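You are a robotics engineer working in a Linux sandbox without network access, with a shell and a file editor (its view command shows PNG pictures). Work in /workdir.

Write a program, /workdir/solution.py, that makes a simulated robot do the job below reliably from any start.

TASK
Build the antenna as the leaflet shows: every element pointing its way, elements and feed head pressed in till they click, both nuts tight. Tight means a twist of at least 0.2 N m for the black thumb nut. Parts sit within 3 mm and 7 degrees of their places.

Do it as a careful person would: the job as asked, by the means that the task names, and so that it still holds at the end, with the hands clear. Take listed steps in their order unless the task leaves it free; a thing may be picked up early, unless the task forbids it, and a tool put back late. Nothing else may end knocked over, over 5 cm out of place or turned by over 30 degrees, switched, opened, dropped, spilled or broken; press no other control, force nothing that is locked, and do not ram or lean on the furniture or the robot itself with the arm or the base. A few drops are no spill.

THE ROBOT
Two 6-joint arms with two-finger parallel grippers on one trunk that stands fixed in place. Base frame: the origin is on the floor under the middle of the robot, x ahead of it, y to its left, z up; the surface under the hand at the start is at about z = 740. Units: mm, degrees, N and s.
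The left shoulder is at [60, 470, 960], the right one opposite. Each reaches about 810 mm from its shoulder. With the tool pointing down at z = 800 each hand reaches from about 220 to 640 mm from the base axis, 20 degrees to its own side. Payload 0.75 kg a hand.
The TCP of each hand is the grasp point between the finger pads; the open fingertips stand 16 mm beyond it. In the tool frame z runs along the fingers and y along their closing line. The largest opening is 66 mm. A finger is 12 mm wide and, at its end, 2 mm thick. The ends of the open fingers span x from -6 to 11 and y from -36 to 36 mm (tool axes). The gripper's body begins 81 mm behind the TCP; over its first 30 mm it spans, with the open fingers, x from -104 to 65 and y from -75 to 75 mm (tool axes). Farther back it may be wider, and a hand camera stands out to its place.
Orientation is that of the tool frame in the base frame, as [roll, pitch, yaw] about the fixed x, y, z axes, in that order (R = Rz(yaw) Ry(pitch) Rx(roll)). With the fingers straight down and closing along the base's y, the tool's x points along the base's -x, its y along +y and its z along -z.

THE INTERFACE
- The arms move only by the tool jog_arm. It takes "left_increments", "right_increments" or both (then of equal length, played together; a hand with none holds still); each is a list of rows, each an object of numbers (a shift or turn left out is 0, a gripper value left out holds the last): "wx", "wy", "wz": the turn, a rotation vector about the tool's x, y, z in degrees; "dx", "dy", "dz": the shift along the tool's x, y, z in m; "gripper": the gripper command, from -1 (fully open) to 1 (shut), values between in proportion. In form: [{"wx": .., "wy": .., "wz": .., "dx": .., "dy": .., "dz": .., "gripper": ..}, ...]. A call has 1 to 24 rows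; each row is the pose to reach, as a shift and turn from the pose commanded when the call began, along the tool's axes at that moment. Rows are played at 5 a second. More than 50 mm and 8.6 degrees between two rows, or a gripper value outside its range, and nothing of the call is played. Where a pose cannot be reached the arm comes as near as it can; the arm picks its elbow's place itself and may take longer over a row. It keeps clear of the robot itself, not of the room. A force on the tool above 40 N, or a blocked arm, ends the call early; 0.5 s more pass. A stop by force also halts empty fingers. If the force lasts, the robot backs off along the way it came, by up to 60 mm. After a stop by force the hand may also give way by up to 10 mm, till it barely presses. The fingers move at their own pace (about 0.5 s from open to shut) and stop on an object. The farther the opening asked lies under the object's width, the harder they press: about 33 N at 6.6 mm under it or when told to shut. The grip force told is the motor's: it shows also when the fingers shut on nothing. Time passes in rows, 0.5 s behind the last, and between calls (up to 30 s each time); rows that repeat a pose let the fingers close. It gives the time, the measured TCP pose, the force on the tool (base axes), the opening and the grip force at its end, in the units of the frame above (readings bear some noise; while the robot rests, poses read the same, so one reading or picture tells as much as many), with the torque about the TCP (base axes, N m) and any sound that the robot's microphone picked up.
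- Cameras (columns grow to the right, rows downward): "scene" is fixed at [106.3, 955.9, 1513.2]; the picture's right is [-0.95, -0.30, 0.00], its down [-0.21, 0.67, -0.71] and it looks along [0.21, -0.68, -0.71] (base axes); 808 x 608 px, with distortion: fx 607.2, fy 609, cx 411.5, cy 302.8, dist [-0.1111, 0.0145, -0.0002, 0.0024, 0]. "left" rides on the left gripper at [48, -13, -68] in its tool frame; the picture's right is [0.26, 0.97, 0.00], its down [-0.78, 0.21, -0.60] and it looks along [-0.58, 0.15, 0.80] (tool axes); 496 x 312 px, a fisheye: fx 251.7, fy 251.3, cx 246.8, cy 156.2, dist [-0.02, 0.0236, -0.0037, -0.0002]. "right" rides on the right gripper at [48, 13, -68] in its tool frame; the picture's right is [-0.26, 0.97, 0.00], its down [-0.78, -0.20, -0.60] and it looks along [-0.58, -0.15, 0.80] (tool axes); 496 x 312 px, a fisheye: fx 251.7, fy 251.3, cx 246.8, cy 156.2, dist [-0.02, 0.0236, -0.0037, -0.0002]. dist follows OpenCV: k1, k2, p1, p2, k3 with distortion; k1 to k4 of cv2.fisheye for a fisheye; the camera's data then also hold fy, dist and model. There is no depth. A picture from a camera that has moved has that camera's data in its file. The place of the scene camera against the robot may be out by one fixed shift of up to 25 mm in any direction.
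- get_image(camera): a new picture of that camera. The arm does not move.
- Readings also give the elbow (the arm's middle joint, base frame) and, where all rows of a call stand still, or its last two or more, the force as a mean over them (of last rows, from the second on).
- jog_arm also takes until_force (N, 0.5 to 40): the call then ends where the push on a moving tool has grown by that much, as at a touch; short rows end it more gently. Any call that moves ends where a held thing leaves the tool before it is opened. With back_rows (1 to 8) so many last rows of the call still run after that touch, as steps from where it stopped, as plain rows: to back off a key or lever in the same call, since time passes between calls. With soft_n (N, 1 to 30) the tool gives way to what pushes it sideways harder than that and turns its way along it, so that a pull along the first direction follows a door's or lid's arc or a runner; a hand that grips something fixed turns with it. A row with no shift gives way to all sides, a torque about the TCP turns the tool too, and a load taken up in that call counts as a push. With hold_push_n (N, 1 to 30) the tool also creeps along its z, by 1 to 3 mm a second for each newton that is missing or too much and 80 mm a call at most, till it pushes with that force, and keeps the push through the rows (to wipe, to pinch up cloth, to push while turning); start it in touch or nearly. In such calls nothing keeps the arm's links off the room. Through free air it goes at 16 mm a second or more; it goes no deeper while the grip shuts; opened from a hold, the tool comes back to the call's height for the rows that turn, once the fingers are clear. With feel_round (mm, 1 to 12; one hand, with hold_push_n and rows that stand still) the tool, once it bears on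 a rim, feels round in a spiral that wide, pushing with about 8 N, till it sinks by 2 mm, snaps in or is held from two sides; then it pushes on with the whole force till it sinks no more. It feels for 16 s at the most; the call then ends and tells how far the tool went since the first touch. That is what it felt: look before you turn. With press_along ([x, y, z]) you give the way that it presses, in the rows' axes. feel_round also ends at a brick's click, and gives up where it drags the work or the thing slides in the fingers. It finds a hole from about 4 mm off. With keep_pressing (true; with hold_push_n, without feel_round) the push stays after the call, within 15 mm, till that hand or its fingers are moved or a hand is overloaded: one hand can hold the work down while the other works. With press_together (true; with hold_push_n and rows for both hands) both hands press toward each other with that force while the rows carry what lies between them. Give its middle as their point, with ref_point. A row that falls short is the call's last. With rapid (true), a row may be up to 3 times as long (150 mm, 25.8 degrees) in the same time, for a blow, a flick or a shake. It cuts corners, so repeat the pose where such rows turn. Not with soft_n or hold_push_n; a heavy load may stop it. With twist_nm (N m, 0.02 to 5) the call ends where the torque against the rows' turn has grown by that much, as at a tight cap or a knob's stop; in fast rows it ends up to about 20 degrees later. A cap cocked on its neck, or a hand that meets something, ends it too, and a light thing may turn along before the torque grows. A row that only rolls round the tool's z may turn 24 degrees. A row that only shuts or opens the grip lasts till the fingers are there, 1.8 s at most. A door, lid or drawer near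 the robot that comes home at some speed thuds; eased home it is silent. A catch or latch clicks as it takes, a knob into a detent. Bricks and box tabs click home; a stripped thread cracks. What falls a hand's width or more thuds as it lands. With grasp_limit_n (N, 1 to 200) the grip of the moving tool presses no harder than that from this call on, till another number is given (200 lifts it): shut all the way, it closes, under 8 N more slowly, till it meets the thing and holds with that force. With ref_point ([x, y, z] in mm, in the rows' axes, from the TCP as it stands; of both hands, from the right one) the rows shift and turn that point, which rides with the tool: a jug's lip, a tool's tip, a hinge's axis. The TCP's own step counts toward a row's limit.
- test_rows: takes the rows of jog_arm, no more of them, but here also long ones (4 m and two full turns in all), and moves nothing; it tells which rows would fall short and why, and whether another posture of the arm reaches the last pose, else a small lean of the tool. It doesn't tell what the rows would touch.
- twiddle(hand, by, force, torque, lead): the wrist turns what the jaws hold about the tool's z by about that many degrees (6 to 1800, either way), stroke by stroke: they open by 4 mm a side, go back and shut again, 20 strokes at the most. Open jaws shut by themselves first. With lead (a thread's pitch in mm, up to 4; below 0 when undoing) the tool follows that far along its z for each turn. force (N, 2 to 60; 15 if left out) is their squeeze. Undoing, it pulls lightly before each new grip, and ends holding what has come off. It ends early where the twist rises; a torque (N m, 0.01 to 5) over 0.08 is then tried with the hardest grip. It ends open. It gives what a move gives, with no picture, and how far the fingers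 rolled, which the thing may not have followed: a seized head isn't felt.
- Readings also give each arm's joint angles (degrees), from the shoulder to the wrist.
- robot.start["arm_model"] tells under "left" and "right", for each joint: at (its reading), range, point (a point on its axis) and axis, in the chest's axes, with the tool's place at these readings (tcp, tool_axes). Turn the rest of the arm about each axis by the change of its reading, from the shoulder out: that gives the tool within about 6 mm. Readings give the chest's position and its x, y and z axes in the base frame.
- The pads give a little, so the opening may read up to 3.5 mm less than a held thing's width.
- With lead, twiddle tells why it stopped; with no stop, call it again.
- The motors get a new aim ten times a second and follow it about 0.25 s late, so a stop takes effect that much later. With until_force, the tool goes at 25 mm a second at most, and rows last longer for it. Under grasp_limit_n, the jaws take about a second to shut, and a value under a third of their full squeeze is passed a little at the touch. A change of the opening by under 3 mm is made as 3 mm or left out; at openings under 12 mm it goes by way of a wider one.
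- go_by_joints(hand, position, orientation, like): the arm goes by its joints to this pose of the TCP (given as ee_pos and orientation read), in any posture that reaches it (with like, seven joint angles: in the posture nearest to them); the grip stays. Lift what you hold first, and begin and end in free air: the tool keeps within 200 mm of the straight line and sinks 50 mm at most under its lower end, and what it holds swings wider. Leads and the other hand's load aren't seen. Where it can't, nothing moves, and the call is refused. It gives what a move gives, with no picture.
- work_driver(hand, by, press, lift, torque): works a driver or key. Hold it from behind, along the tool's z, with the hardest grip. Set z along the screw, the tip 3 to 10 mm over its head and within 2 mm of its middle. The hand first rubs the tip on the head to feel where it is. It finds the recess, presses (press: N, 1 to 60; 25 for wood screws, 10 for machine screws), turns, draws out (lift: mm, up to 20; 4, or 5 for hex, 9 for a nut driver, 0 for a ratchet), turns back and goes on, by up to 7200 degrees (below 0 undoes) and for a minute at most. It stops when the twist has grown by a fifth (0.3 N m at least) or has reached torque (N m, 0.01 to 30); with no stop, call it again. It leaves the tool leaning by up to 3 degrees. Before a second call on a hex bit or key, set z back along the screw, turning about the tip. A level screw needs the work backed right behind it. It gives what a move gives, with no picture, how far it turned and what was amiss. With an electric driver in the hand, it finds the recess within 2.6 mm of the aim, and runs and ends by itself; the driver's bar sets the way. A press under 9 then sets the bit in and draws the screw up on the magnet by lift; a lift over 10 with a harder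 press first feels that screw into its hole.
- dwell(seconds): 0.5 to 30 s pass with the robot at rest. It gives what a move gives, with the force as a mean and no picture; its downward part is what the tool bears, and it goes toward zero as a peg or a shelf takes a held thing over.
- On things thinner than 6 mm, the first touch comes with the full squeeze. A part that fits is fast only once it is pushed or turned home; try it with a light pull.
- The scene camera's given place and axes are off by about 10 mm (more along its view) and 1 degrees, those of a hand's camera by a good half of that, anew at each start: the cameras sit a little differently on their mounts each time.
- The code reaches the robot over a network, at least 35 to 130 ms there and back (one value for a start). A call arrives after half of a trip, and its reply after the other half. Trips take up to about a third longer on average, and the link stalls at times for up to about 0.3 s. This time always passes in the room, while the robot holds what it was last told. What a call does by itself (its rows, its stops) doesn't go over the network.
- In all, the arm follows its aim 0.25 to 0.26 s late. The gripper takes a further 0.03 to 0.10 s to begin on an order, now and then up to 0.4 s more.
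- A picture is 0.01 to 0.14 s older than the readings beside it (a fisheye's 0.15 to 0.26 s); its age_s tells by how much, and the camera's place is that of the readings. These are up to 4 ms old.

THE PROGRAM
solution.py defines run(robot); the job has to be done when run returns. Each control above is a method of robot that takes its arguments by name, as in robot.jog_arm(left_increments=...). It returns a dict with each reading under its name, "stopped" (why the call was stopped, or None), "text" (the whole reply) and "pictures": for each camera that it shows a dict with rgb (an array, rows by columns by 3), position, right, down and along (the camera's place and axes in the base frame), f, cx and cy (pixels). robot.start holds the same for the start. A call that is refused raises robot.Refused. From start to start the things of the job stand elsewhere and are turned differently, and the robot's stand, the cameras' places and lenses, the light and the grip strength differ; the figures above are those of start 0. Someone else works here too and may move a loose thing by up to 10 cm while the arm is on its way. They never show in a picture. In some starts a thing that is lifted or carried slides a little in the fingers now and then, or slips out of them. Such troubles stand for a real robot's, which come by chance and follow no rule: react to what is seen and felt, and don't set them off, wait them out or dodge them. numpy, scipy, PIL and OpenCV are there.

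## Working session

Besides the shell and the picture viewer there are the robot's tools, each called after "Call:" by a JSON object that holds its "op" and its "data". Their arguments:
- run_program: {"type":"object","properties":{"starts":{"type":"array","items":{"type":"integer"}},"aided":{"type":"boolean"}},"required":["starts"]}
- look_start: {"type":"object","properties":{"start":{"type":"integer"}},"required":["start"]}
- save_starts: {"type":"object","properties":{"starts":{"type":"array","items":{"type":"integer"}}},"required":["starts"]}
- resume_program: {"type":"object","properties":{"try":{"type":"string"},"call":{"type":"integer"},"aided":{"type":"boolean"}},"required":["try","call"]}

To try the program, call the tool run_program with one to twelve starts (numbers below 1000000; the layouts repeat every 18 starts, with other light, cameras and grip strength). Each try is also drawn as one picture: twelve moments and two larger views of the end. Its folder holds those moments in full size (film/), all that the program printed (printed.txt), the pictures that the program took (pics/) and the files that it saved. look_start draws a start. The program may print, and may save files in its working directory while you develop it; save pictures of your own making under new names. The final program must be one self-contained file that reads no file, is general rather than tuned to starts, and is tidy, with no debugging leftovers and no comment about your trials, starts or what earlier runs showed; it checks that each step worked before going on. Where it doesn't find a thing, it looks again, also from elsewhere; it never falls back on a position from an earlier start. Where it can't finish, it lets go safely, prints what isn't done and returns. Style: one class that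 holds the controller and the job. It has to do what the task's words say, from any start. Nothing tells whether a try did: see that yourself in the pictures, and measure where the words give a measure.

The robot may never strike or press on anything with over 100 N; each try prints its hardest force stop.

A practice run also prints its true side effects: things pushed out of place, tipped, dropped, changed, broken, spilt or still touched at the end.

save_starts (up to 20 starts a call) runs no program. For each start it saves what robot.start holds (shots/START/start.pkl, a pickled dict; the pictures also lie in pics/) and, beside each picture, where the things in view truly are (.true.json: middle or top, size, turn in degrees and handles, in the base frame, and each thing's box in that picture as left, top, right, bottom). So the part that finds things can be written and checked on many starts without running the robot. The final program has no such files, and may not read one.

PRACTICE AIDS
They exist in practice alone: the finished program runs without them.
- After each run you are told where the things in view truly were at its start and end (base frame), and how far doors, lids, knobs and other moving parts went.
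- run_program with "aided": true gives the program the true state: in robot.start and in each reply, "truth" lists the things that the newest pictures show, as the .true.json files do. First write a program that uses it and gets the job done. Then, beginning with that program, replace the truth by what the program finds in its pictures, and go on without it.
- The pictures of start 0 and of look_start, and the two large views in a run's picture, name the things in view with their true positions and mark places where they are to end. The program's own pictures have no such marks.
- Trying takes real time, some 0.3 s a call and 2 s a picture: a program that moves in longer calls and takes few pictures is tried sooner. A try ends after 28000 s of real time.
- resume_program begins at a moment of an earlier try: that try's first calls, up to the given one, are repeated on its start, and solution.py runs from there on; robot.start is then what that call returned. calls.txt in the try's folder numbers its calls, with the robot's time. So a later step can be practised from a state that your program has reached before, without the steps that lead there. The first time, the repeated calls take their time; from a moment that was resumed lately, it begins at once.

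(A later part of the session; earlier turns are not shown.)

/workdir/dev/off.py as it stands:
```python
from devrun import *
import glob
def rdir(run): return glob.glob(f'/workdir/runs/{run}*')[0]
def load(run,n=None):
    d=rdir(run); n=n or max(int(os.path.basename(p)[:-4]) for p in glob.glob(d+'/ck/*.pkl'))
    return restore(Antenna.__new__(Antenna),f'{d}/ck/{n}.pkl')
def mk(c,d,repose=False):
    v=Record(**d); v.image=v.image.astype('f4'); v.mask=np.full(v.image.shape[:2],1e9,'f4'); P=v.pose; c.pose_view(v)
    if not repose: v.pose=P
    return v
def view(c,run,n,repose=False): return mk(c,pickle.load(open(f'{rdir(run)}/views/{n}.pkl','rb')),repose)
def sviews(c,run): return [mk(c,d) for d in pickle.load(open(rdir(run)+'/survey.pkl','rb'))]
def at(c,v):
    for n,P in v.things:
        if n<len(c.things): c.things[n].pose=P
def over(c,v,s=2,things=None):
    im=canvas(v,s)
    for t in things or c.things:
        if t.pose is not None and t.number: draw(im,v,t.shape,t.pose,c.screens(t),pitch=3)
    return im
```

```bash
cd /workdir; wc -l src/*.py; ls dev | tr '\n' ' '; cat dev/dry.py; cat dev/t4.py; cat dev/devrun.py
```

```text
    87 src/a_geo.py
    90 src/b_shape.py
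   127 src/c_models.py
   145 src/d_see.py
    95 src/e_kin.py
   234 src/f_find.py
   181 src/g_plan.py
   203 src/h_ctl.py
   340 src/i_look.py
   126 src/j_route.py
   327 src/k_skill.py
   153 src/l_job.py
  2108 total
__pycache__ bf.py build.py c1.py c2.py collect.py dbg.py devrun.py dry.py dry2.py e1.pkl e1.py e2.py e3.py ed.py exb.py f1.py f2.py f3.py g1.py j1.py j2.py j3.py k1.py k2.py k3.py kid.py kin.py main.py mont.py n1.py nt.sh off.py ortho.py p1.py plat.py presses.py q1.py r1.py r2.py redo.py resume.txt rig.py s1.py s2.py s3.py stop.txt sub.py sur.py sv.py t1.py t2.py t3.py t4.py t5.py t6.py t7.py vis0.py vv.py w1.py why.py x.py from off import *
def first_ck(run): return min(int(os.path.basename(p)[:-4]) for p in glob.glob(rdir(run)+'/ck/*.pkl'))
class Dry(Antenna):
    def pick(s,arm,t,g,stance):
        arm.load,arm.grasp=t,g; s.log.append(f'p{arm.name[0]}'+('*' if stance['width']>g['width'] else '')+'%.0f'%lean(t.pose@g['pose'])); t.pose=move(z=40)@t.pose
    def hand_over(s,giver,g):
        k=s.other(giver); k.load,k.grasp,giver.load=giver.load,g,None; s.log.append('h')
    def lay_down(s,arm,goal):
        arm.load.pose=s.bedded(arm.load,goal); arm.load=None; s.log.append('L%s'%goal[:2,3].round().astype(int).tolist())
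    def search(s,t,v=()): raise RuntimeError('missing')
def runof(k): return ('028' if k<9 and k!=4 else '032')+f'_start{k}'
def setup(run):
    c=restore(Dry.__new__(Dry),f'{rdir(run)}/ck/{first_ck(run)}.pkl'); S=pickle.load(open(f'/workdir/cache/sv/{run}.pkl','rb')); del c.things[23:]
    for t,(k,p,P) in zip(c.things,S): t.pose=P
    for k,p,P in S[23:]: c.add(k,fixtures()[k][0],p,P)
    return c
def dry(run,upto=None):
    c=setup(run); c.steps=c.leaflet_steps(); out=[]; t0=time.time(); c.allot(); t1=time.time()
    for step in c.steps:
        c.log=[]; P=step.part.pose
        try: c.make_way(step)
        except RuntimeError as e: c.log.append('!!'+str(e))
        if not c.log and P is not None and c.foresee(step,False)>c.reach_cost(step.part)+2.5: c.log=['stay']
        if c.log: out.append('<%d %s %s %s>'%(step.number,nm(step.part),P if P is None else P[:3,3].round().astype(int).tolist(),' '.join(c.log)))
    t2=time.time()
    for i,step in enumerate(c.steps):
        t=c.choose(step); G=step.base.pose@step.place; c.log=[]
        if i==upto: return c,step,t,G
        if t.pose is not None:
            r=c.route(t,G@t.same); P=t.pose
            if not r.holds:
                try: c.fetch(t,G@t.same)
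                except RuntimeError as e: c.log.append('!!'+str(e))
                for a in c.arms: a.load=None
            out.append('%.0f/%d'%(r.cost,len(r.holds or []))+('*' if r.holds and r.stance['width']>r.holds[0][1]['width'] else '')+(' [%d %s %s %s]'%(i,nm(t),P[:3,3].round().astype(int).tolist(),' '.join(c.log)) if r.cost>45 else ''))
        t.pose=G; t.loose=False
    print(run,'%.0f+%.0f+%.0fs'%(t1-t0,t2-t1,time.time()-t2),' '.join(out),flush=True)
if __name__=='__main__':
    for r in sys.argv[1:]: dry(runof(int(r)))
from devrun import *
STOP=int(open('/workdir/dev/stop.txt').read())
def run(robot):
    c,resumed=begin(robot)
    try:
        if STOP==0: c.survey(); return
        c.steps=c.steps[:STOP]
        c.build()
    except Exception: say(traceback.format_exc())
import sys,os,time,traceback; sys.path.insert(0,'/workdir/dev')
from dbg import *
import main
T0=time.time(); LIMIT=8400
def say(*a):
    with open('notes.txt','a') as f: print(*a,file=f)
class Proxy:
    def __init__(s,robot,n=0): s.robot=robot; s.n=n; s.start=robot.start; s.Refused=robot.Refused; s.pics=0
    def __getattr__(s,name):
        f=getattr(s.robot,name)
        def g(**k):
            s.n+=1; r=f(**k)
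            if time.time()-T0>LIMIT: raise TimeoutError('dev limit')
            if name=='get_image': s.pics+=1
            else:
                rows=k.get('left_increments') or k.get('right_increments')
                with open('log.pkl','ab') as fh: pickle.dump((s.n,name,sys._getframe(2).f_code.co_name if name=='jog_arm' else '',{a:(len(b),b[-1]) if 'incr' in a else b for a,b in k.items()},{a:b for a,b in r.items() if a.startswith(('left_','right_')) or a in('t','stopped')}),fh)
                txt=[l for l in r['text'].split('\n') if l.strip() and not l.startswith(('left_','right_','chest','t:','left joints','right joints','stops so far'))]
                if k.get('until_force')==.5 and r['stopped'] and 'heard' not in r['text']: pass
                elif txt and name!='dwell' or 'hold_push_n' in k and 'twist_nm' not in k or 'heard' in r['text']: say(f'   #{s.n}',name,*[f'{a[:6]}={b}' for a,b in k.items() if 'incr' not in a and a not in('hand','press_along')],' | '.join(txt).replace('; the commanded pose is now the measured one','').replace('tool went since the first touch','went').replace('it sank and bears again, or is held from two sides','sank')[:400])
            return r
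        return g
def P6(P): return None if P is None else np.r_[P[:3,3],Rotation.from_matrix(P[:3,:3]).as_euler('xyz',degrees=True)].round(1).tolist()
def nm(t): return f'{t.paint} {t.kind}{t.number}'
class Dev(Antenna):
    def look(s,arm):
        v=super().look(arm); os.makedirs('views',exist_ok=True); s.nv=getattr(s,'nv',0)+1; v.n=s.nv
        d=dict(vars(v),image=v.image.astype('u1'),mask=None,things=[(t.number,t.pose) for t in s.things],arms=[(a.pose,a.opening) for a in s.arms],mount=arm.mount,call=s.robot.n)
        pickle.dump(d,open(f'views/{s.nv}.pkl','wb')); return v
    def save(s,tag):
        s.read(s.robot.dwell(seconds=.5)); os.makedirs('ck',exist_ok=True)
        st={k:v for k,v in vars(s).items() if k not in('robot','reply')}
        masks=[a.masks for a in s.arms]
        for a in s.arms: a.masks={}
        keep=[(t,t.grasps) for t in s.things if hasattr(t,'grasps')]
        for t,_ in keep: t.grasps=None
        pickle.dump(st,open(f'ck/{s.robot.n}.pkl','wb'))
        for t,g in keep: t.grasps=g
        for a,m in zip(s.arms,masks): a.masks=m
        say(f'== ck {s.robot.n} {tag} t={s.reply["t"]:.0f} real={time.time()-T0:.0f} cpu={time.process_time():.0f} view={getattr(s,"nv",0)}')
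def restore(c,path):
    st=pickle.load(open(path,'rb')); vars(c).update(st); G={}; refresh(c)
    for t in c.things:
        if hasattr(t,'grasps'):
            if (t.kind,t.paint) not in G: G[t.kind,t.paint]=make_grasps(t.kind,t.shape)
            t.grasps=G[t.kind,t.paint]; t.same,t.alike,t.resting=attitudes(t.kind,t.shape)
    for t in c.things: vars(t).setdefault('vain_searches',0)
    if not hasattr(c.steps[0],'begun'): c.steps=c.leaflet_steps()
    c.snapped=False
    if not hasattr(c,'dice'): c.dice=np.random.default_rng(0)
    return c
def begin(robot,cls=Dev):
    if robot.start['t']>1:
        path=open('/workdir/dev/resume.txt').read().strip(); c=restore(cls.__new__(cls),path)
        c.robot=Proxy(robot,int(os.path.basename(path)[:-4])); c.read(robot.start); return c,True
    return cls(Proxy(robot)),False
def gs(g):
    P=g['pose']; return 'w%.0f p%s z%s y%s'%(g['width'],P[:3,3].round(1).tolist(),P[:3,2].round(2).tolist(),P[:3,1].round(1).tolist())
def st(P): return to_step(P).round(1).tolist()
def wrapm(name,report):
    f=getattr(Antenna,name)
    def g(s,*a,**k):
        pre=report(s,None,*a,**k); r=f(s,*a,**k); report(s,(r,pre),*a,**k); return r
    setattr(Dev,name,g)
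LAST={}
_fit=main.fit
def fit2(*a,**k):
    r=_fit(*a,**k); LAST.setdefault('fits',[]).append(r); del LAST['fits'][:-60]; return r
main.fit=fit2
def r_route(s,o,t,*a,**k):
    if o and not getattr(s,'quiet',0): say(f' #{s.robot.n} route',nm(t),'%.1f'%o[0].cost,*[a.name[0]+' '+gs(g) for a,g in o[0].holds or []],'ASKEW' if o[0].holds and o[0].stance is not None and o[0].stance['width']>o[0].holds[0][1]['width'] else '')
def r_confirm(s,o,t,v):
    if not o: LAST['fits']=[]; return t.pose
    F=LAST['fits']; say(f'  v{s.nv} confirm',o[0],st(inv(o[1])@t.pose),'head %.1f'%headroom(t.shape,t.pose),'flat %.2f/%d free %.2f last %.2f/%d'%(F[-3].score,F[-3].count,F[-2].score,F[-1].score,F[-1].count))
def r_load(s,o,a,v):
    if not o:
        r=s.fit_load(a,[v],a.load.pose[None]); say(f'  v{s.nv} load','own' if v.side==a.side else 'other',st(inv(a.load.pose)@r.pose),'sc %.2f/%d'%(r.score,r.count),'ex'*a.examined)
def r_examine(s,o,a):
    if not o: LAST['fits']=[]; return a.grasp['pose'].copy()
    F=LAST['fits']; say(f'  v{s.nv} examine',st(o[1]@inv(a.grasp['pose'])),'firm',a.grasp['firm'],'merits',[round(merit(f)) for f in F[1:7]],'best %.2f/%d'%(lambda b:(b.score,b.count))(max(F,key=merit)),len(F))
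def r_site(s,o,v,step):
    if o: b=LAST['fits'][-1]; LAST['site']=o[0]; say('   site',st(inv(step.base.pose@step.place)@o[0]),'sc %.2f/%d'%(b.score,b.count))
def r_press(s,o,a,*x,**k):
    r=st(inv(LAST['site'])@a.load.pose) if a.load and 'site' in LAST else None
    if not o: return r
    say('   feel',o[1],'->',r,s.snapped,a.opening)
def r_press2(s,o,a,forces):
    if not o: return a.pose,s.robot.n
    say('   press','held' if a.load else 'thumb','calls',s.robot.n-o[1][1]-1,(a.pose[:3,3]-o[1][0][:3,3]).round(1),'SNAP' if s.snapped else 'no',LAST.pop('F',''))
def r_bear(s,o,a,p,f,**k):
    if o and 'until_force' in k: LAST['F']=LAST.get('F','')+str(np.round(s.reply[a.name+'_contact_force']).astype(int).tolist()).replace(' ','')

def r_inspect(s,o,t,goal,v):
    if o: b=LAST['fits'][-1]; say(f'  v{s.nv} inspect',st(inv(goal)@b.pose),'sc %.2f/%d'%(b.score,b.count))
def quiet(name):
    f=getattr(Antenna,name)
    def g(s,*a,**k):
        s.quiet=getattr(s,'quiet',0)+1
        try: return f(s,*a,**k)
        finally: s.quiet-=1
    setattr(Dev,name,g)
quiet('foresee')
main.print=lambda *a: say('!!',*a)
def r_settle(s,o,a,goal,tol,point=(0,0,0)):
    if not o: LAST['trace']=[(a.pose,a.joints)]; return s.robot.n
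    T=LAST.pop('trace')
    if not o[0] or s.robot.n-o[1]>8:
        say('   settle',o[0],s.robot.n-o[1],(apply(a.pose,point)-apply(goal,point)).round(1),st(a.pose@inv(goal))[3:])
        say('     trace',a.joints.round(),*[(apply(P,point)-apply(goal,point)).round(1).tolist() for P,J in T]); say('     tracej',*[(J-a.joints).round(2).tolist() for P,J in T])
def r_follow(s,o,a,*x,**k):
    if o and 'M' in LAST: LAST['M'].append(s.reply[a.name+'_moment'][2])
    if o and 'trace' in LAST: LAST['trace'].append((a.pose,a.joints))
def r_grip(s,o,a,t,g):
    if not o: return a.pose
    say(f'  #{s.robot.n} grip',a.name,a.opening,'moved',st(inv(o[1])@a.pose))
for n,r in dict(follow=r_follow,route=r_route,confirm=r_confirm,measure_load=r_load,site=r_site,settle=r_settle,grip=r_grip,feel_in=r_press,press=r_press2,bear=r_bear,inspect=r_inspect,examine=r_examine).items(): wrapm(n,r)
def refresh(c):
    for t in c.things:
        if t.kind=='element': t.shape=element(t.paint)
        if t.number==0: t.shape=robot_base()
        if t.kind=='feed head': t.shape=feed_head()
        if t.kind=='nut': t.shape=thumb_nut()
        if t.kind=='stand': t.shape=stand()
        if t.kind=='base plate': t.shape=base_plate()
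        if t.kind=='spacer': t.shape=spacer(t.paint)
        if t.kind=='upper boom': t.shape=upper_boom()

def r_wring(s,o,a,p,idle):
    if not o: LAST['M']=[]
    else: say('   wring',o[0],'idle',idle,LAST.pop('M'),a.opening)
def r_tighten(s,o,step):
    if o: say('   tight h %.1f'%s.offset(step.base.pose@step.place,step.thing)[1])
def r_stroke(s,o,seat):
    if o: say('   stroke',o[0][0].name,len(o[0][1]),lean(o[0][1][0]).round())
def r_carry(s,o,step):
    if o: s.save(f'step {s.steps.index(step)} {step.paint} {step.kind}')
def r_survey(s,o):
    if o: say(P6(s.boom.pose),[len(a.sightings) for a in s.arms],[t.kind for t in s.things[23:]],'missing',[nm(t) for t in s.missing()]); s.save('survey')
def r_reloc(s,o,t,p):
    if not o: say('  relocate',nm(t),P6(t.pose))
def r_search(s,o,t,*a):
    say('  search',nm(t),*([P6(t.pose)] if o else ['...']))
for n,r in dict(wring=r_wring,tighten=r_tighten,stroke=r_stroke,carry_out=r_carry,survey=r_survey,search=r_search).items(): wrapm(n,r)
quiet('relocate'); _rl=Dev.relocate
def _reloc(s,t,*p):
    say('  relocate',nm(t),P6(t.pose)); r=_rl(s,t,*p); say('  relocated',r,P6(t.pose)); return r
Dev.relocate=_reloc
def _manage(action,*a):
    try: action(*a); return True
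    except (RuntimeError,ValueError) as e:
        say('!!',e if isinstance(e,RuntimeError) else traceback.format_exc()); return False
Dev.manage=staticmethod(_manage)

def r_lift(s,o,a):
    if not o: return a.pose
    d=a.pose[:3,3]-o[1][:3,3]
    if norm(d[:2])>8 or d[2]>50: say('   lift',d.round())
wrapm('lift_out',r_lift)
```

```bash
cd /workdir; cat /tmp/d1.txt /tmp/d2.txt | sed -E 's/<[^<>]*(pl|pr)[^<>]*>//g' | cut -c1-420; cat src/h_ctl.py src/j_route.py
```

```text
028_start0 17+30+6s    24/3 22/3 29/3 14/2 21/3 26/3 1/1 1/1 0/1 10/1 5/1 12/2 17/2 27/3 22/3 13/2 24/3 9/1
028_start1 16+22+7s    24/3 24/3 22/3 21/3 31/3 30/3 0/1 8/1 5/1 9/1 13/1 27/3 22/3 18/2 17/2 12/2 24/3 11/2
028_start2 13+25+16s  <8 many upper boom16 [600, 187, 767] stay>  27/3 2/1 31/3 11/2 16/2 25/3 0/1 2/1 70/0 [8 many upper boom16 [600, 187, 767] !!the many upper boom cannot be brought to its place] 3/1 4/1 10/2 5/1 31/3 21/3 15/2 30/2 19/2
028_start3 15+31+10s    25/3 21/3 22/3 22/3 15/2 19/2 2/1 3/1 22/3 3/1 5/1 14/2 12/2 22/3 13/2 22/3 11/1 7/1
032_start4 21+13+11s  29/3 13/2 22/3 29/3 14/2 25/3 14/1 0/1 4/1 0/1 4/1 11/2 25/3 31/4 21/3 22/3 13/2 14/2
028_start5 14+50+6s  <4 blue element11 [332, 181, 751] stay>   25/3 17/2 21/3 22/3 23/3 25/3 0/1 1/1 6/1 20/1 5/1 14/2 21/3 22/3 12/2 13/2 22/2 15/2
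028_start6 34+72+12s       24/3 22/3 13/2 21/2 23/3 25/3 1/1 3/1 10/1* 11/1 4/1 33/4 22/3 10/2 23/3 22/3 25/3 11/1
028_start7 18+11+7s   20/2 22/3 1/1 22/3 15/2 19/2 3/1 6/1 5/1 0/1 0/1 1/1 17/2 12/2 14/1 15/2 19/2 26/2*
028_start8 20+46+94s      25/3 20/2 22/3 22/3 23/3 25/3 0/1 5/1 0/1 11/1 4/1 30/4 12/2 12/2 22/3 70/0 [15 blue element10 [536, -6, 759] !!the blue element cannot be brought to its place] 28/2 22/2
032_start9 19+53+5s      25/3 22/3 22/3 27/3 23/3 25/3 1/1 0/1 1/1 0/1 1/1 8/1 4/1 20/2 22/3 21/3 14/2 10/1
032_start10 15+29+5s    32/3 23/3 41/3 22/3 13/2 22/2 0/1 0/1 1/1 12/2 1/1 21/3 29/3 24/3 13/2 22/3 23/3 23/3
032_start11 30+60+10s  <2 yellow element6 [297, 168, 750] stay>   25/2 17/2 22/3 21/3 6/1 30/3 2/1 5/1 4/1 70/0 [9 black nut18 [536, -132, 748] pr15 L[324, 11] pl0] 0/1 1/1 12/2 11/2 19/2 23/2 16/2 6/1
032_start12 17+9+6s 24/3 8/1 26/3 23/3 24/3 25/3 0/1 4/1 2/1 70/0 [9 black nut18 [661, -92, 747] pr45 L[377, 61] pl0] 12/1 8/1 22/3 22/3 12/2 23/3 15/2 11/2
032_start13 19+51+7s   <11 red element2 [560, 84, 771] stay>   30/3 21/2 20/2 25/3 21/3 33/3 0/1 3/1 0/1 0/1 4/1 11/1 22/3 26/3 22/3 21/3 23/3 8/1
032_start14 18+32+5s     25/3 22/3 22/3 26/3 12/2 25/3 0/1 2/1 7/1 3/1 12/1 9/1 12/2 44/4 22/3 22/3 13/2 12/2
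032_start15 16+21+9s    24/3 28/3 19/2 14/2 15/2 22/2 0/1 6/1 4/1 0/1 1/1 11/2 22/3 12/2 23/3 30/2 19/2 44/3*
032_start16 17+29+13s     24/3 23/3 22/3 22/3 23/3 25/3 3/1 1/1 4/1 70/0 [9 black nut17 [532, -204, 748] pr15 L[375, 15] pl0] 0/1 24/3 22/3 70/0 [13 yellow element6 [572, -22, 749] !!the yellow element cannot be brought to its place] 13/2 24/3 15/2 10/1
032_start17 14+13+4s   28/3 31/3 22/3 16/2 24/3 25/3 3/1 1/1 2/1 1/1 2/1 22/3 27/3 11/2 1/1 22/3 13/2 11/2

class Antenna:
    """The controller and the job. A step that goes wrong raises RuntimeError, and the job takes it up again."""

    def __init__(self, robot):
        self.robot = robot
        self.arms = [Record(name=name, side=side, errors=USUAL_ERRORS, sightings=[], lead=np.zeros(6), masks={},
                            gain=None, load=None, parked=False) for name, side in (('left', 1), ('right', -1))]
        self.things, self.tried, self.snapped, self.dice = [], None, False, np.random.default_rng(0)
        self.add('robot', robot_base(), 'black', np.eye(4))
        self.boom = self.add('lower boom', lower_boom(), 'many')
        for colour in COLOURS:
            self.add_parts('element', colour, element(colour), 2)
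        self.add_parts('spacer', 'brass', spacer('brass'))
        self.add_parts('spacer', 'white', spacer('white'))
        self.add_parts('upper boom', 'many', upper_boom())
        self.add_parts('nut', 'black', thumb_nut(), 2)
        self.add_parts('feed head', 'white', feed_head())
        self.steps = self.leaflet_steps()
        self.read(robot.start)
        for arm in self.arms:
            picture = robot.start['pictures'][arm.name]
            arm.mount = inv(arm.tool @ TIP) @ frame(picture['position'], picture['along'], picture['right'])

    def add(self, kind, shape, paint, pose=None, loose=False, **more):
        self.things.append(Record(number=len(self.things), kind=kind, shape=shape, paint=paint, pose=pose, loose=loose, **more))
        return self.things[-1]

    def add_parts(self, kind, paint, shape, count=1):
        same, alike, resting = attitudes(kind, shape)
        for _ in range(count):
            self.add(kind, shape, paint, loose=True, same=same, alike=alike, resting=resting, grasps=make_grasps(kind, shape),
                     last_seen=None, vain_searches=0)

    def other(self, arm):
        return self.arms[arm is self.arms[0]]

    def holder(self, thing):
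        return next((arm for arm in self.arms if arm.load is thing), None)

    # ------------------------------------------------------------ moving

    def read(self, reply):
        self.reply = reply
        self.snapped |= bool(re.search('heard.*(snap|click)', reply['text']))
        for arm in self.arms:
            arm.tool = move(*reply[arm.name + '_ee_pos'])
            arm.tool[:3, :3] = Rotation.from_euler('xyz', reply[arm.name + '_orientation'], degrees=True).as_matrix()
            arm.opening = reply[arm.name + '_gripper_width']
            self.take_readings(arm, solve_joints(arm.side, arm.tool))
        return reply

    @staticmethod
    def take_readings(arm, readings):
        arm.readings = readings
        arm.joints = readings + joint_errors(arm.side, readings, arm.errors)
        arm.pose = links(arm.side, arm.joints)[-1] @ TIP
        if arm.load:
            arm.load.pose = arm.pose @ inv(arm.grasp['pose'])

    def jog(self, arm, steps, opening=None, **options):
        """Plays steps (mm and degrees) from the commanded pose of the tool."""
        rows = [dict(zip(('dx', 'dy', 'dz', 'wx', 'wy', 'wz'), (step * [.001, .001, .001, 1, 1, 1]).tolist()))
                for step in np.asarray(steps, float)]
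        if opening is not None:
            rows = [dict(row, gripper=float(np.clip(1 - 2 * opening / OPEN, -1, 1))) for row in rows]
        try:
            return self.read(self.robot.jog_arm(**{arm.name + '_increments': rows}, **options))
        except self.robot.Refused as refusal:
            raise RuntimeError(f'a move of the {arm.name} arm was refused: {refusal}') from refusal

    def follow(self, arm, path, opening=None, extra=0., **until):
        """Leads the joints through true angles, one set a row, aiming each ahead by as much as friction holds it back.
        until: what is to end the move early. Tells whether that came about."""
        reached, lead, aims = arm.readings, np.clip(arm.lead, -FRICTION, FRICTION), [arm.readings + arm.lead]
        for target in path - joint_errors(arm.side, path, arm.errors):
            moving = abs(target - reached) > .02
            lead, reached = np.where(moving, np.sign(target - reached) * FRICTION, lead), np.where(moving, target, reached)
            aims.append(reached + lead * (1 + extra))
        poses = links(arm.side, aims - SAG)[-1]
        far, turned = gap(poses[:-1], poses[1:])
        counts = np.maximum(far / 44, turned / 7.8).astype(int) + 1
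        aims = np.vstack([aims[0], *[np.linspace(a, b, n + 1)[1:] for a, b, n in zip(aims, aims[1:], counts)], aims[-1]])
        poses = links(arm.side, aims - SAG)[-1]
        for first in range(0, len(poses) - 1, 24):
            stopped = self.jog(arm, to_step(inv(poses[first]) @ poses[first + 1:first + 25]), opening, **until)['stopped']
            far, turned = gap(arm.tool, poses[first:first + 25][-1])
            if stopped or far > 40 or turned > 9:
                arm.lead = SAG
                if stopped and until:
                    return True
                raise RuntimeError(f'the {arm.name} arm was stopped: {stopped or "it fell short"}')
        arm.lead = lead
        return False

    def bear(self, arm, path, forces, **until):
        """Follows a path while the hand bears straight down on something with some forces, one a row."""
        path = path - np.outer(forces, give(arm.side, arm.joints))
        stopped = self.follow(arm, path, **until)
        arm.lead = arm.lead + (path[-1] - arm.joints) * (not stopped)
        return stopped

    def line(self, arm, goal, opening=None, pace=12.):
        """Moves the fingertips straight to a pose, easing in."""
        far, turned = gap(arm.pose, goal)
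        shares = np.linspace(0, 1, int(max(far / pace, turned / 4) + 2.5))[1:]
        path = solve_joints(arm.side, between(arm.pose, goal, np.sin(shares * np.pi / 2)) @ inv(TIP))
        if leeway(path).min() < -4:
            raise RuntimeError(f'the {arm.name} arm cannot reach that far')
        self.follow(arm, path, opening)

    def settle(self, arm, goal, tolerances, point=(0, 0, 0)):
        """Nudges the joints until a point that rides with the hand is where it is when the hand is at the goal.
        tolerances: along and about the room's axes. Joints that need not turn back for it do most of the work.
        Where the hand meets something, it gives up and takes back the nudges that went into pressing."""
        stuck, owed, best, idle = np.zeros(6), np.zeros(6), np.inf, 0
        for _ in range(14):
            poses = links(arm.side, arm.joints + np.r_[np.zeros((1, 6)), np.eye(6) / 10])[-1] @ TIP
            errors = np.c_[apply(poses, point) - apply(goal, point), to_step(poses @ inv(goal))[:, 3:]] / tolerances
            if abs(errors[0]).max() < 1:
                return True
            idle = idle + 1 if abs(norm(errors[0]) - best) < .15 * best else 0
            best = best if idle else norm(errors[0])
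            if idle > 2:
                break
            slopes, effort = (errors[1:] - errors[0]).T * 10, np.full(6, .5)
            for _ in range(2):
                change = -np.linalg.solve(slopes.T @ slopes + np.diag(effort), slopes.T @ errors[0])
                effort = np.where(change * arm.lead < 0, 40 * FRICTION, .5)
            change = np.where(abs(change) * norm(slopes, axis=0) > .25, .85 * change, 0)
            before, extra = arm.joints, np.where(change * arm.lead < 0, -CAUTION, .3 * (stuck * change > 0))
            self.follow(arm, (arm.joints + change)[None], extra=extra)
            stuck = np.where((arm.joints - before) * change < .25 * change ** 2, change, 0)
            owed = np.where((stuck != 0) | (change == 0), owed + stuck + extra * arm.lead, 0)
        arm.lead = arm.lead + owed
        self.follow(arm, arm.joints[None])
        return False

    def sweep(self, arm, stations, opening=None, pace=32.):
        """Moves by the joints through stations of true angles."""
        path = joint_path(arm.side, [arm.joints, *stations], pace)
        self.follow(arm, np.vstack([path[1:-1], path[-1] + (path[-2] - path[-1]) * np.array([[.45], [.15], [0]])]), opening)


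    def surroundings(self, arm, *apart, hands=True):
        """Points on all that an arm has to keep clear of."""
        other = self.other(arm)
        bodies = [(thing.shape, thing.pose) for thing in self.things
                  if thing.pose is not None and thing is not arm.load and thing not in apart]
        bodies += [(hand_shape(other.side, round(other.opening)), other.pose)] * hands
        return np.vstack([apply(pose, shape.cloud) for shape, pose in bodies])

    @staticmethod
    def room(arm, pose, points, opening=None):
        """How far a hand at a pose, and what it holds, keep from the points and from the bench."""
        bodies = [(hand_shape(arm.side, round(opening or arm.opening)), pose)]
        if arm.load:
            bodies.append((arm.load.shape, pose @ inv(arm.grasp['pose'])))
        return min(min(clearance(shape, place, points), headroom(shape, place)) for shape, place in bodies)

    def travel(self, arm, goal, opening=None):
        """Moves by the joints to a pose, round whatever is in the way."""
        def joints_at(pose):
            return np.clip(solve_joints(arm.side, pose @ inv(TIP)), LOWEST + 1, HIGHEST - 1)

        def trouble(index):
            poses = links(arm.side, joint_path(arm.side, [arm.joints, *ways[index]], 10))[-1] @ TIP
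            steps = np.arange(len(poses))
            needed = np.minimum(15, np.minimum(ends[0] - 2 + 2 * steps, ends[1] - 2 + 2 * steps[::-1]))
            margin = body_room(arm.side, poses, widest)
            cost = 2 * max(0, min(22, margin[0], margin[-1]) - margin.min())
            for step in np.argsort(poses[:, 2, 3]):
                room = self.room(arm, poses[step], points, widest)
                cost += max(0, needed[step] - room) ** 2 / 5
                if cost > 60 or room < min(3, needed[step]):
                    return np.inf
            return cost

        def exits(pose):
            poses = [move(z=height) @ pose for height in (0, 40, 100, 170)]
            return [joints_at(pose) for pose in poses + [pose @ move(z=-back) for back in (60, 130) if lean(pose) > 15]]

        points, widest, end = self.surroundings(arm), max(arm.opening, opening or 0), joints_at(goal)
        ends = [self.room(arm, pose, points, widest) for pose in (arm.pose, goal)]
        ways = [[end]]
        for first, last in itertools.product(exits(arm.pose), exits(goal)):
            middle = links(arm.side, (first + last) / 2)[-1] @ TIP
            ways.append([first, last, end])
            ways += [[first, joints_at(placed(middle, (x, middle[1, 3], z))), last, end] for x, z in ((380, 950), (420, 1030))]
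        lengths = np.array([norm(np.diff([arm.joints, *way], axis=0), axis=1).sum() / 25 for way in ways])
        index = cheapest(lengths, trouble)[1]
        if index is None:
            raise RuntimeError(f'the {arm.name} arm finds no free way')
        arm.parked = False
        self.sweep(arm, ways[index], opening)

    def park(self, arm):
        if not arm.parked:
            self.travel(arm, move(280, 540 * arm.side, 1000) @ DOWN)
            arm.parked = True

    def set_fingers(self, arm, opening):
        self.jog(arm, np.zeros((3, 6)), opening)

    # ------------------------------------------------------------ choosing how to hold a part

    def nearby(self, arm, thing, places):
        """The points of the surroundings that a hand can come near when it is at work on a part at some places."""
        points, places = self.surroundings(arm, thing, hands=False), places.reshape(-1, 4, 4)[:, :3, 3]
        reach = thing.shape.radius * 2 + 260
        return points[((points > places.min(0) - reach) & (points < places.max(0) + reach)).all(1)]

    @staticmethod
    def posture_costs(arm, widths, poses):
        """What speaks against having the hand, opened for these widths, at these poses; the things around aside."""
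        costs = lean(poses) / 20
        for width in np.unique(widths):
            some, opening = np.broadcast_to(widths == width, costs.shape), round(width + GAPE)
            costs[some] += crowding(headroom(hand_shape(arm.side, opening), poses[some]), .5, 3)
            for back, up, weight in ((0, 0, 1), (STANDOFF, 0, .3), (0, STANDOFF, .3)):
                some = some & np.isfinite(costs)
                costs[some] += weight * strain(arm.side, move(z=up) @ poses[some] @ move(z=-back), opening)
        return costs

    @staticmethod
    def misfit(arm, thing, grasp):
        """The cost of a part's being in the way of the hand that is to take it by a grasp."""
        return crowding(clearance(hand_shape(arm.side, round(grasp['width'] + 5)), grasp['pose'], thing.shape.cloud, 2), -.3, 1)

    @staticmethod
    def access(arm, grasp, pose, points):
        """The cost of the tightness of the open hand's way to a grasp of a part at a pose."""
        hand, room = hand_shape(arm.side, round(grasp['width'] + GAPE)), 7.
        for back in (0, 10, 24, STANDOFF):
            room = clearance(hand, pose @ grasp['pose'] @ move(z=-back), points, room) if room > 1 else room
        return float(crowding(room, 1, 7))

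    @staticmethod
    def roofing(thing, pose, points):
        """The cost of a part's lying under something, so that it cannot be raised straight up."""
        above = points[points[:, 2] > apply(pose, thing.shape.corners)[:, 2].max() + 5]
        return 3. * any(clearance(thing.shape, move(z=height) @ pose, above, 4) < 4 for height in range(15, 125, 18))

    def taking(self, arm, thing, grasps):
        """The costs of picking a part up by each grasp, and a closer check of one: added cost and the open hand's stance."""
        points, ways = self.nearby(arm, thing, thing.pose), stances(thing, grasps)
        costs = ways['cost'] + self.posture_costs(arm, ways['width'], thing.pose @ ways['pose'])
        costs += self.roofing(thing, thing.pose, points)

        @functools.lru_cache(None)
        def check(index):
            cost, way = cheapest(costs[index], lambda k: self.misfit(arm, thing, ways[index, k])
                                 + self.access(arm, ways[index, k], thing.pose, points))
            return cost - costs[index].min(), ways[index, way]
        return costs.min(1), check

    def reach_cost(self, thing):
        """The cost of the easiest way to pick a part up."""
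        takes = [self.taking(arm, thing, thing.grasps) for arm in self.arms]
        return min(cheapest(costs, lambda index: check(index)[0])[0] for costs, check in takes)

    def setting(self, arm, thing, grasps, goals, usable):
        """The costs of setting a part at one of the goals by each grasp, and a closer check of one: added cost and goal."""
        points, costs = self.nearby(arm, thing, goals), np.full((len(grasps), len(goals)), np.inf)
        costs[usable] = self.posture_costs(arm, grasps['width'][usable, None], goals @ grasps['pose'][usable, None])
        costs += .6 * (headroom(thing.shape, goals) - headroom(thing.shape, goals).min())

        @functools.lru_cache(None)
        def check(index):
            cost, goal = cheapest(costs[index], lambda k: self.access(arm, grasps[index], goals[k], points), 30)
            return cost - costs[index].min(), goal
        return costs.min(1), check

    def meeting(self, giver, thing, held, wanted, points):
        """The cost of passing a part from one grasp to another, and the part's best pose for that."""
        holds = [(giver, held), (self.other(giver), wanted)]
        hands = [hand_shape(arm.side, round(grasp['width'] + GAPE)) for arm, grasp in holds]
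        giving = apply(held['pose'], hands[0].cloud)
        room = min(clearance(hands[1], wanted['pose'] @ move(z=-back), giving, 10) for back in (0, 20))
        cost = crowding(room, 3, 10) + self.misfit(holds[1][0], thing, wanted)
        if cost == np.inf:
            return cost, None
        poses, costs = meeting_poses(*[grasp['pose'] for _, grasp in holds[::giver.side]])
        for arm, grasp in holds:
            costs += strain(arm.side, poses @ grasp['pose']) + strain(arm.side, poses @ grasp['pose'] @ move(z=-STANDOFF)) / 2

        def trouble(index):
            bodies = [(thing.shape, poses[index])] + [(hand, poses[index] @ grasp['pose']) for hand, (_, grasp) in zip(hands, holds)]
            return crowding(min(min(clearance(*body, points, 22), headroom(*body)) for body in bodies), 18, 22)
        extra, index = cheapest(costs, trouble, 40)
        return cost + extra, None if index is None else poses[index]

    def route(self, thing, goals, mounting=True):
        """The cheapest way of a part to one of the goals: its cost, its holds (arm, grasp) in turn,
        the open hand's stance for the first of them, and that goal."""
        holder, best = self.holder(thing), Record(cost=HOPELESS, holds=None)
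        grasps = np.append(thing.grasps, holder.grasp) if holder else thing.grasps
        last = np.arange(len(grasps)) == len(grasps) - 1
        takes = {arm.name: (np.where(last & (arm is holder), 0, np.inf), lambda index: (0., None)) if holder
                 else self.taking(arm, thing, grasps) for arm in self.arms}
        usable = np.isfinite(np.minimum(takes['left'][0], takes['right'][0])) | (grasps['passing'] & bool(holder))
        usable = grasps['firm'] if mounting else usable
        sets = {arm.name: self.setting(arm, thing, grasps, goals, usable) for arm in self.arms}
        points = self.surroundings(self.arms[0], thing, hands=False)
        points = points[points[:, 2] > TABLE + 30]
        for hops, first in itertools.product(range(4 if mounting else 2 if holder else 1), self.arms):
            arms = ([first, self.other(first)] * 2)[:hops + 1]
            costs = [takes[first.name][0]] + [np.where(last & bool(holder), np.inf, grasps['cost'] + 7)] * hops
            costs[-1] = costs[-1] + sets[arms[-1].name][0]
            costs[1:-1] = [np.where(grasps['passing'], cost, np.inf) for cost in costs[1:-1]]
            layers = [np.argsort(cost)[:min(500, np.isfinite(cost).sum())] for cost in costs]
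            if not min(map(len, layers)):
                continue
            edges = [passing_costs(grasps['pose'][a], grasps['pose'][b]) for a, b in zip(layers, layers[1:])]

            def check_node(layer, node):
                index = layers[layer][node]
                return ((takes[first.name][1](index)[0] if layer == 0 else 0)
                        + (sets[arms[-1].name][1](index)[0] if layer == hops else 0))

            def check_edge(layer, a, b):
                return self.meeting(arms[layer], thing, grasps[layers[layer][a]], grasps[layers[layer + 1][b]], points)[0]

            cost, chain = cheapest_chain([cost[layer] for cost, layer in zip(costs, layers)], edges, check_node, check_edge, best.cost)
            if chain:
                best = Record(cost=cost, holds=[(arm, grasps[layer[node]].copy()) for arm, layer, node in zip(arms, layers, chain)],
                              stance=takes[first.name][1](layers[0][chain[0]])[1],
                              goal=goals[sets[arms[-1].name][1](layers[-1][chain[-1]])[1]])
        return best
```

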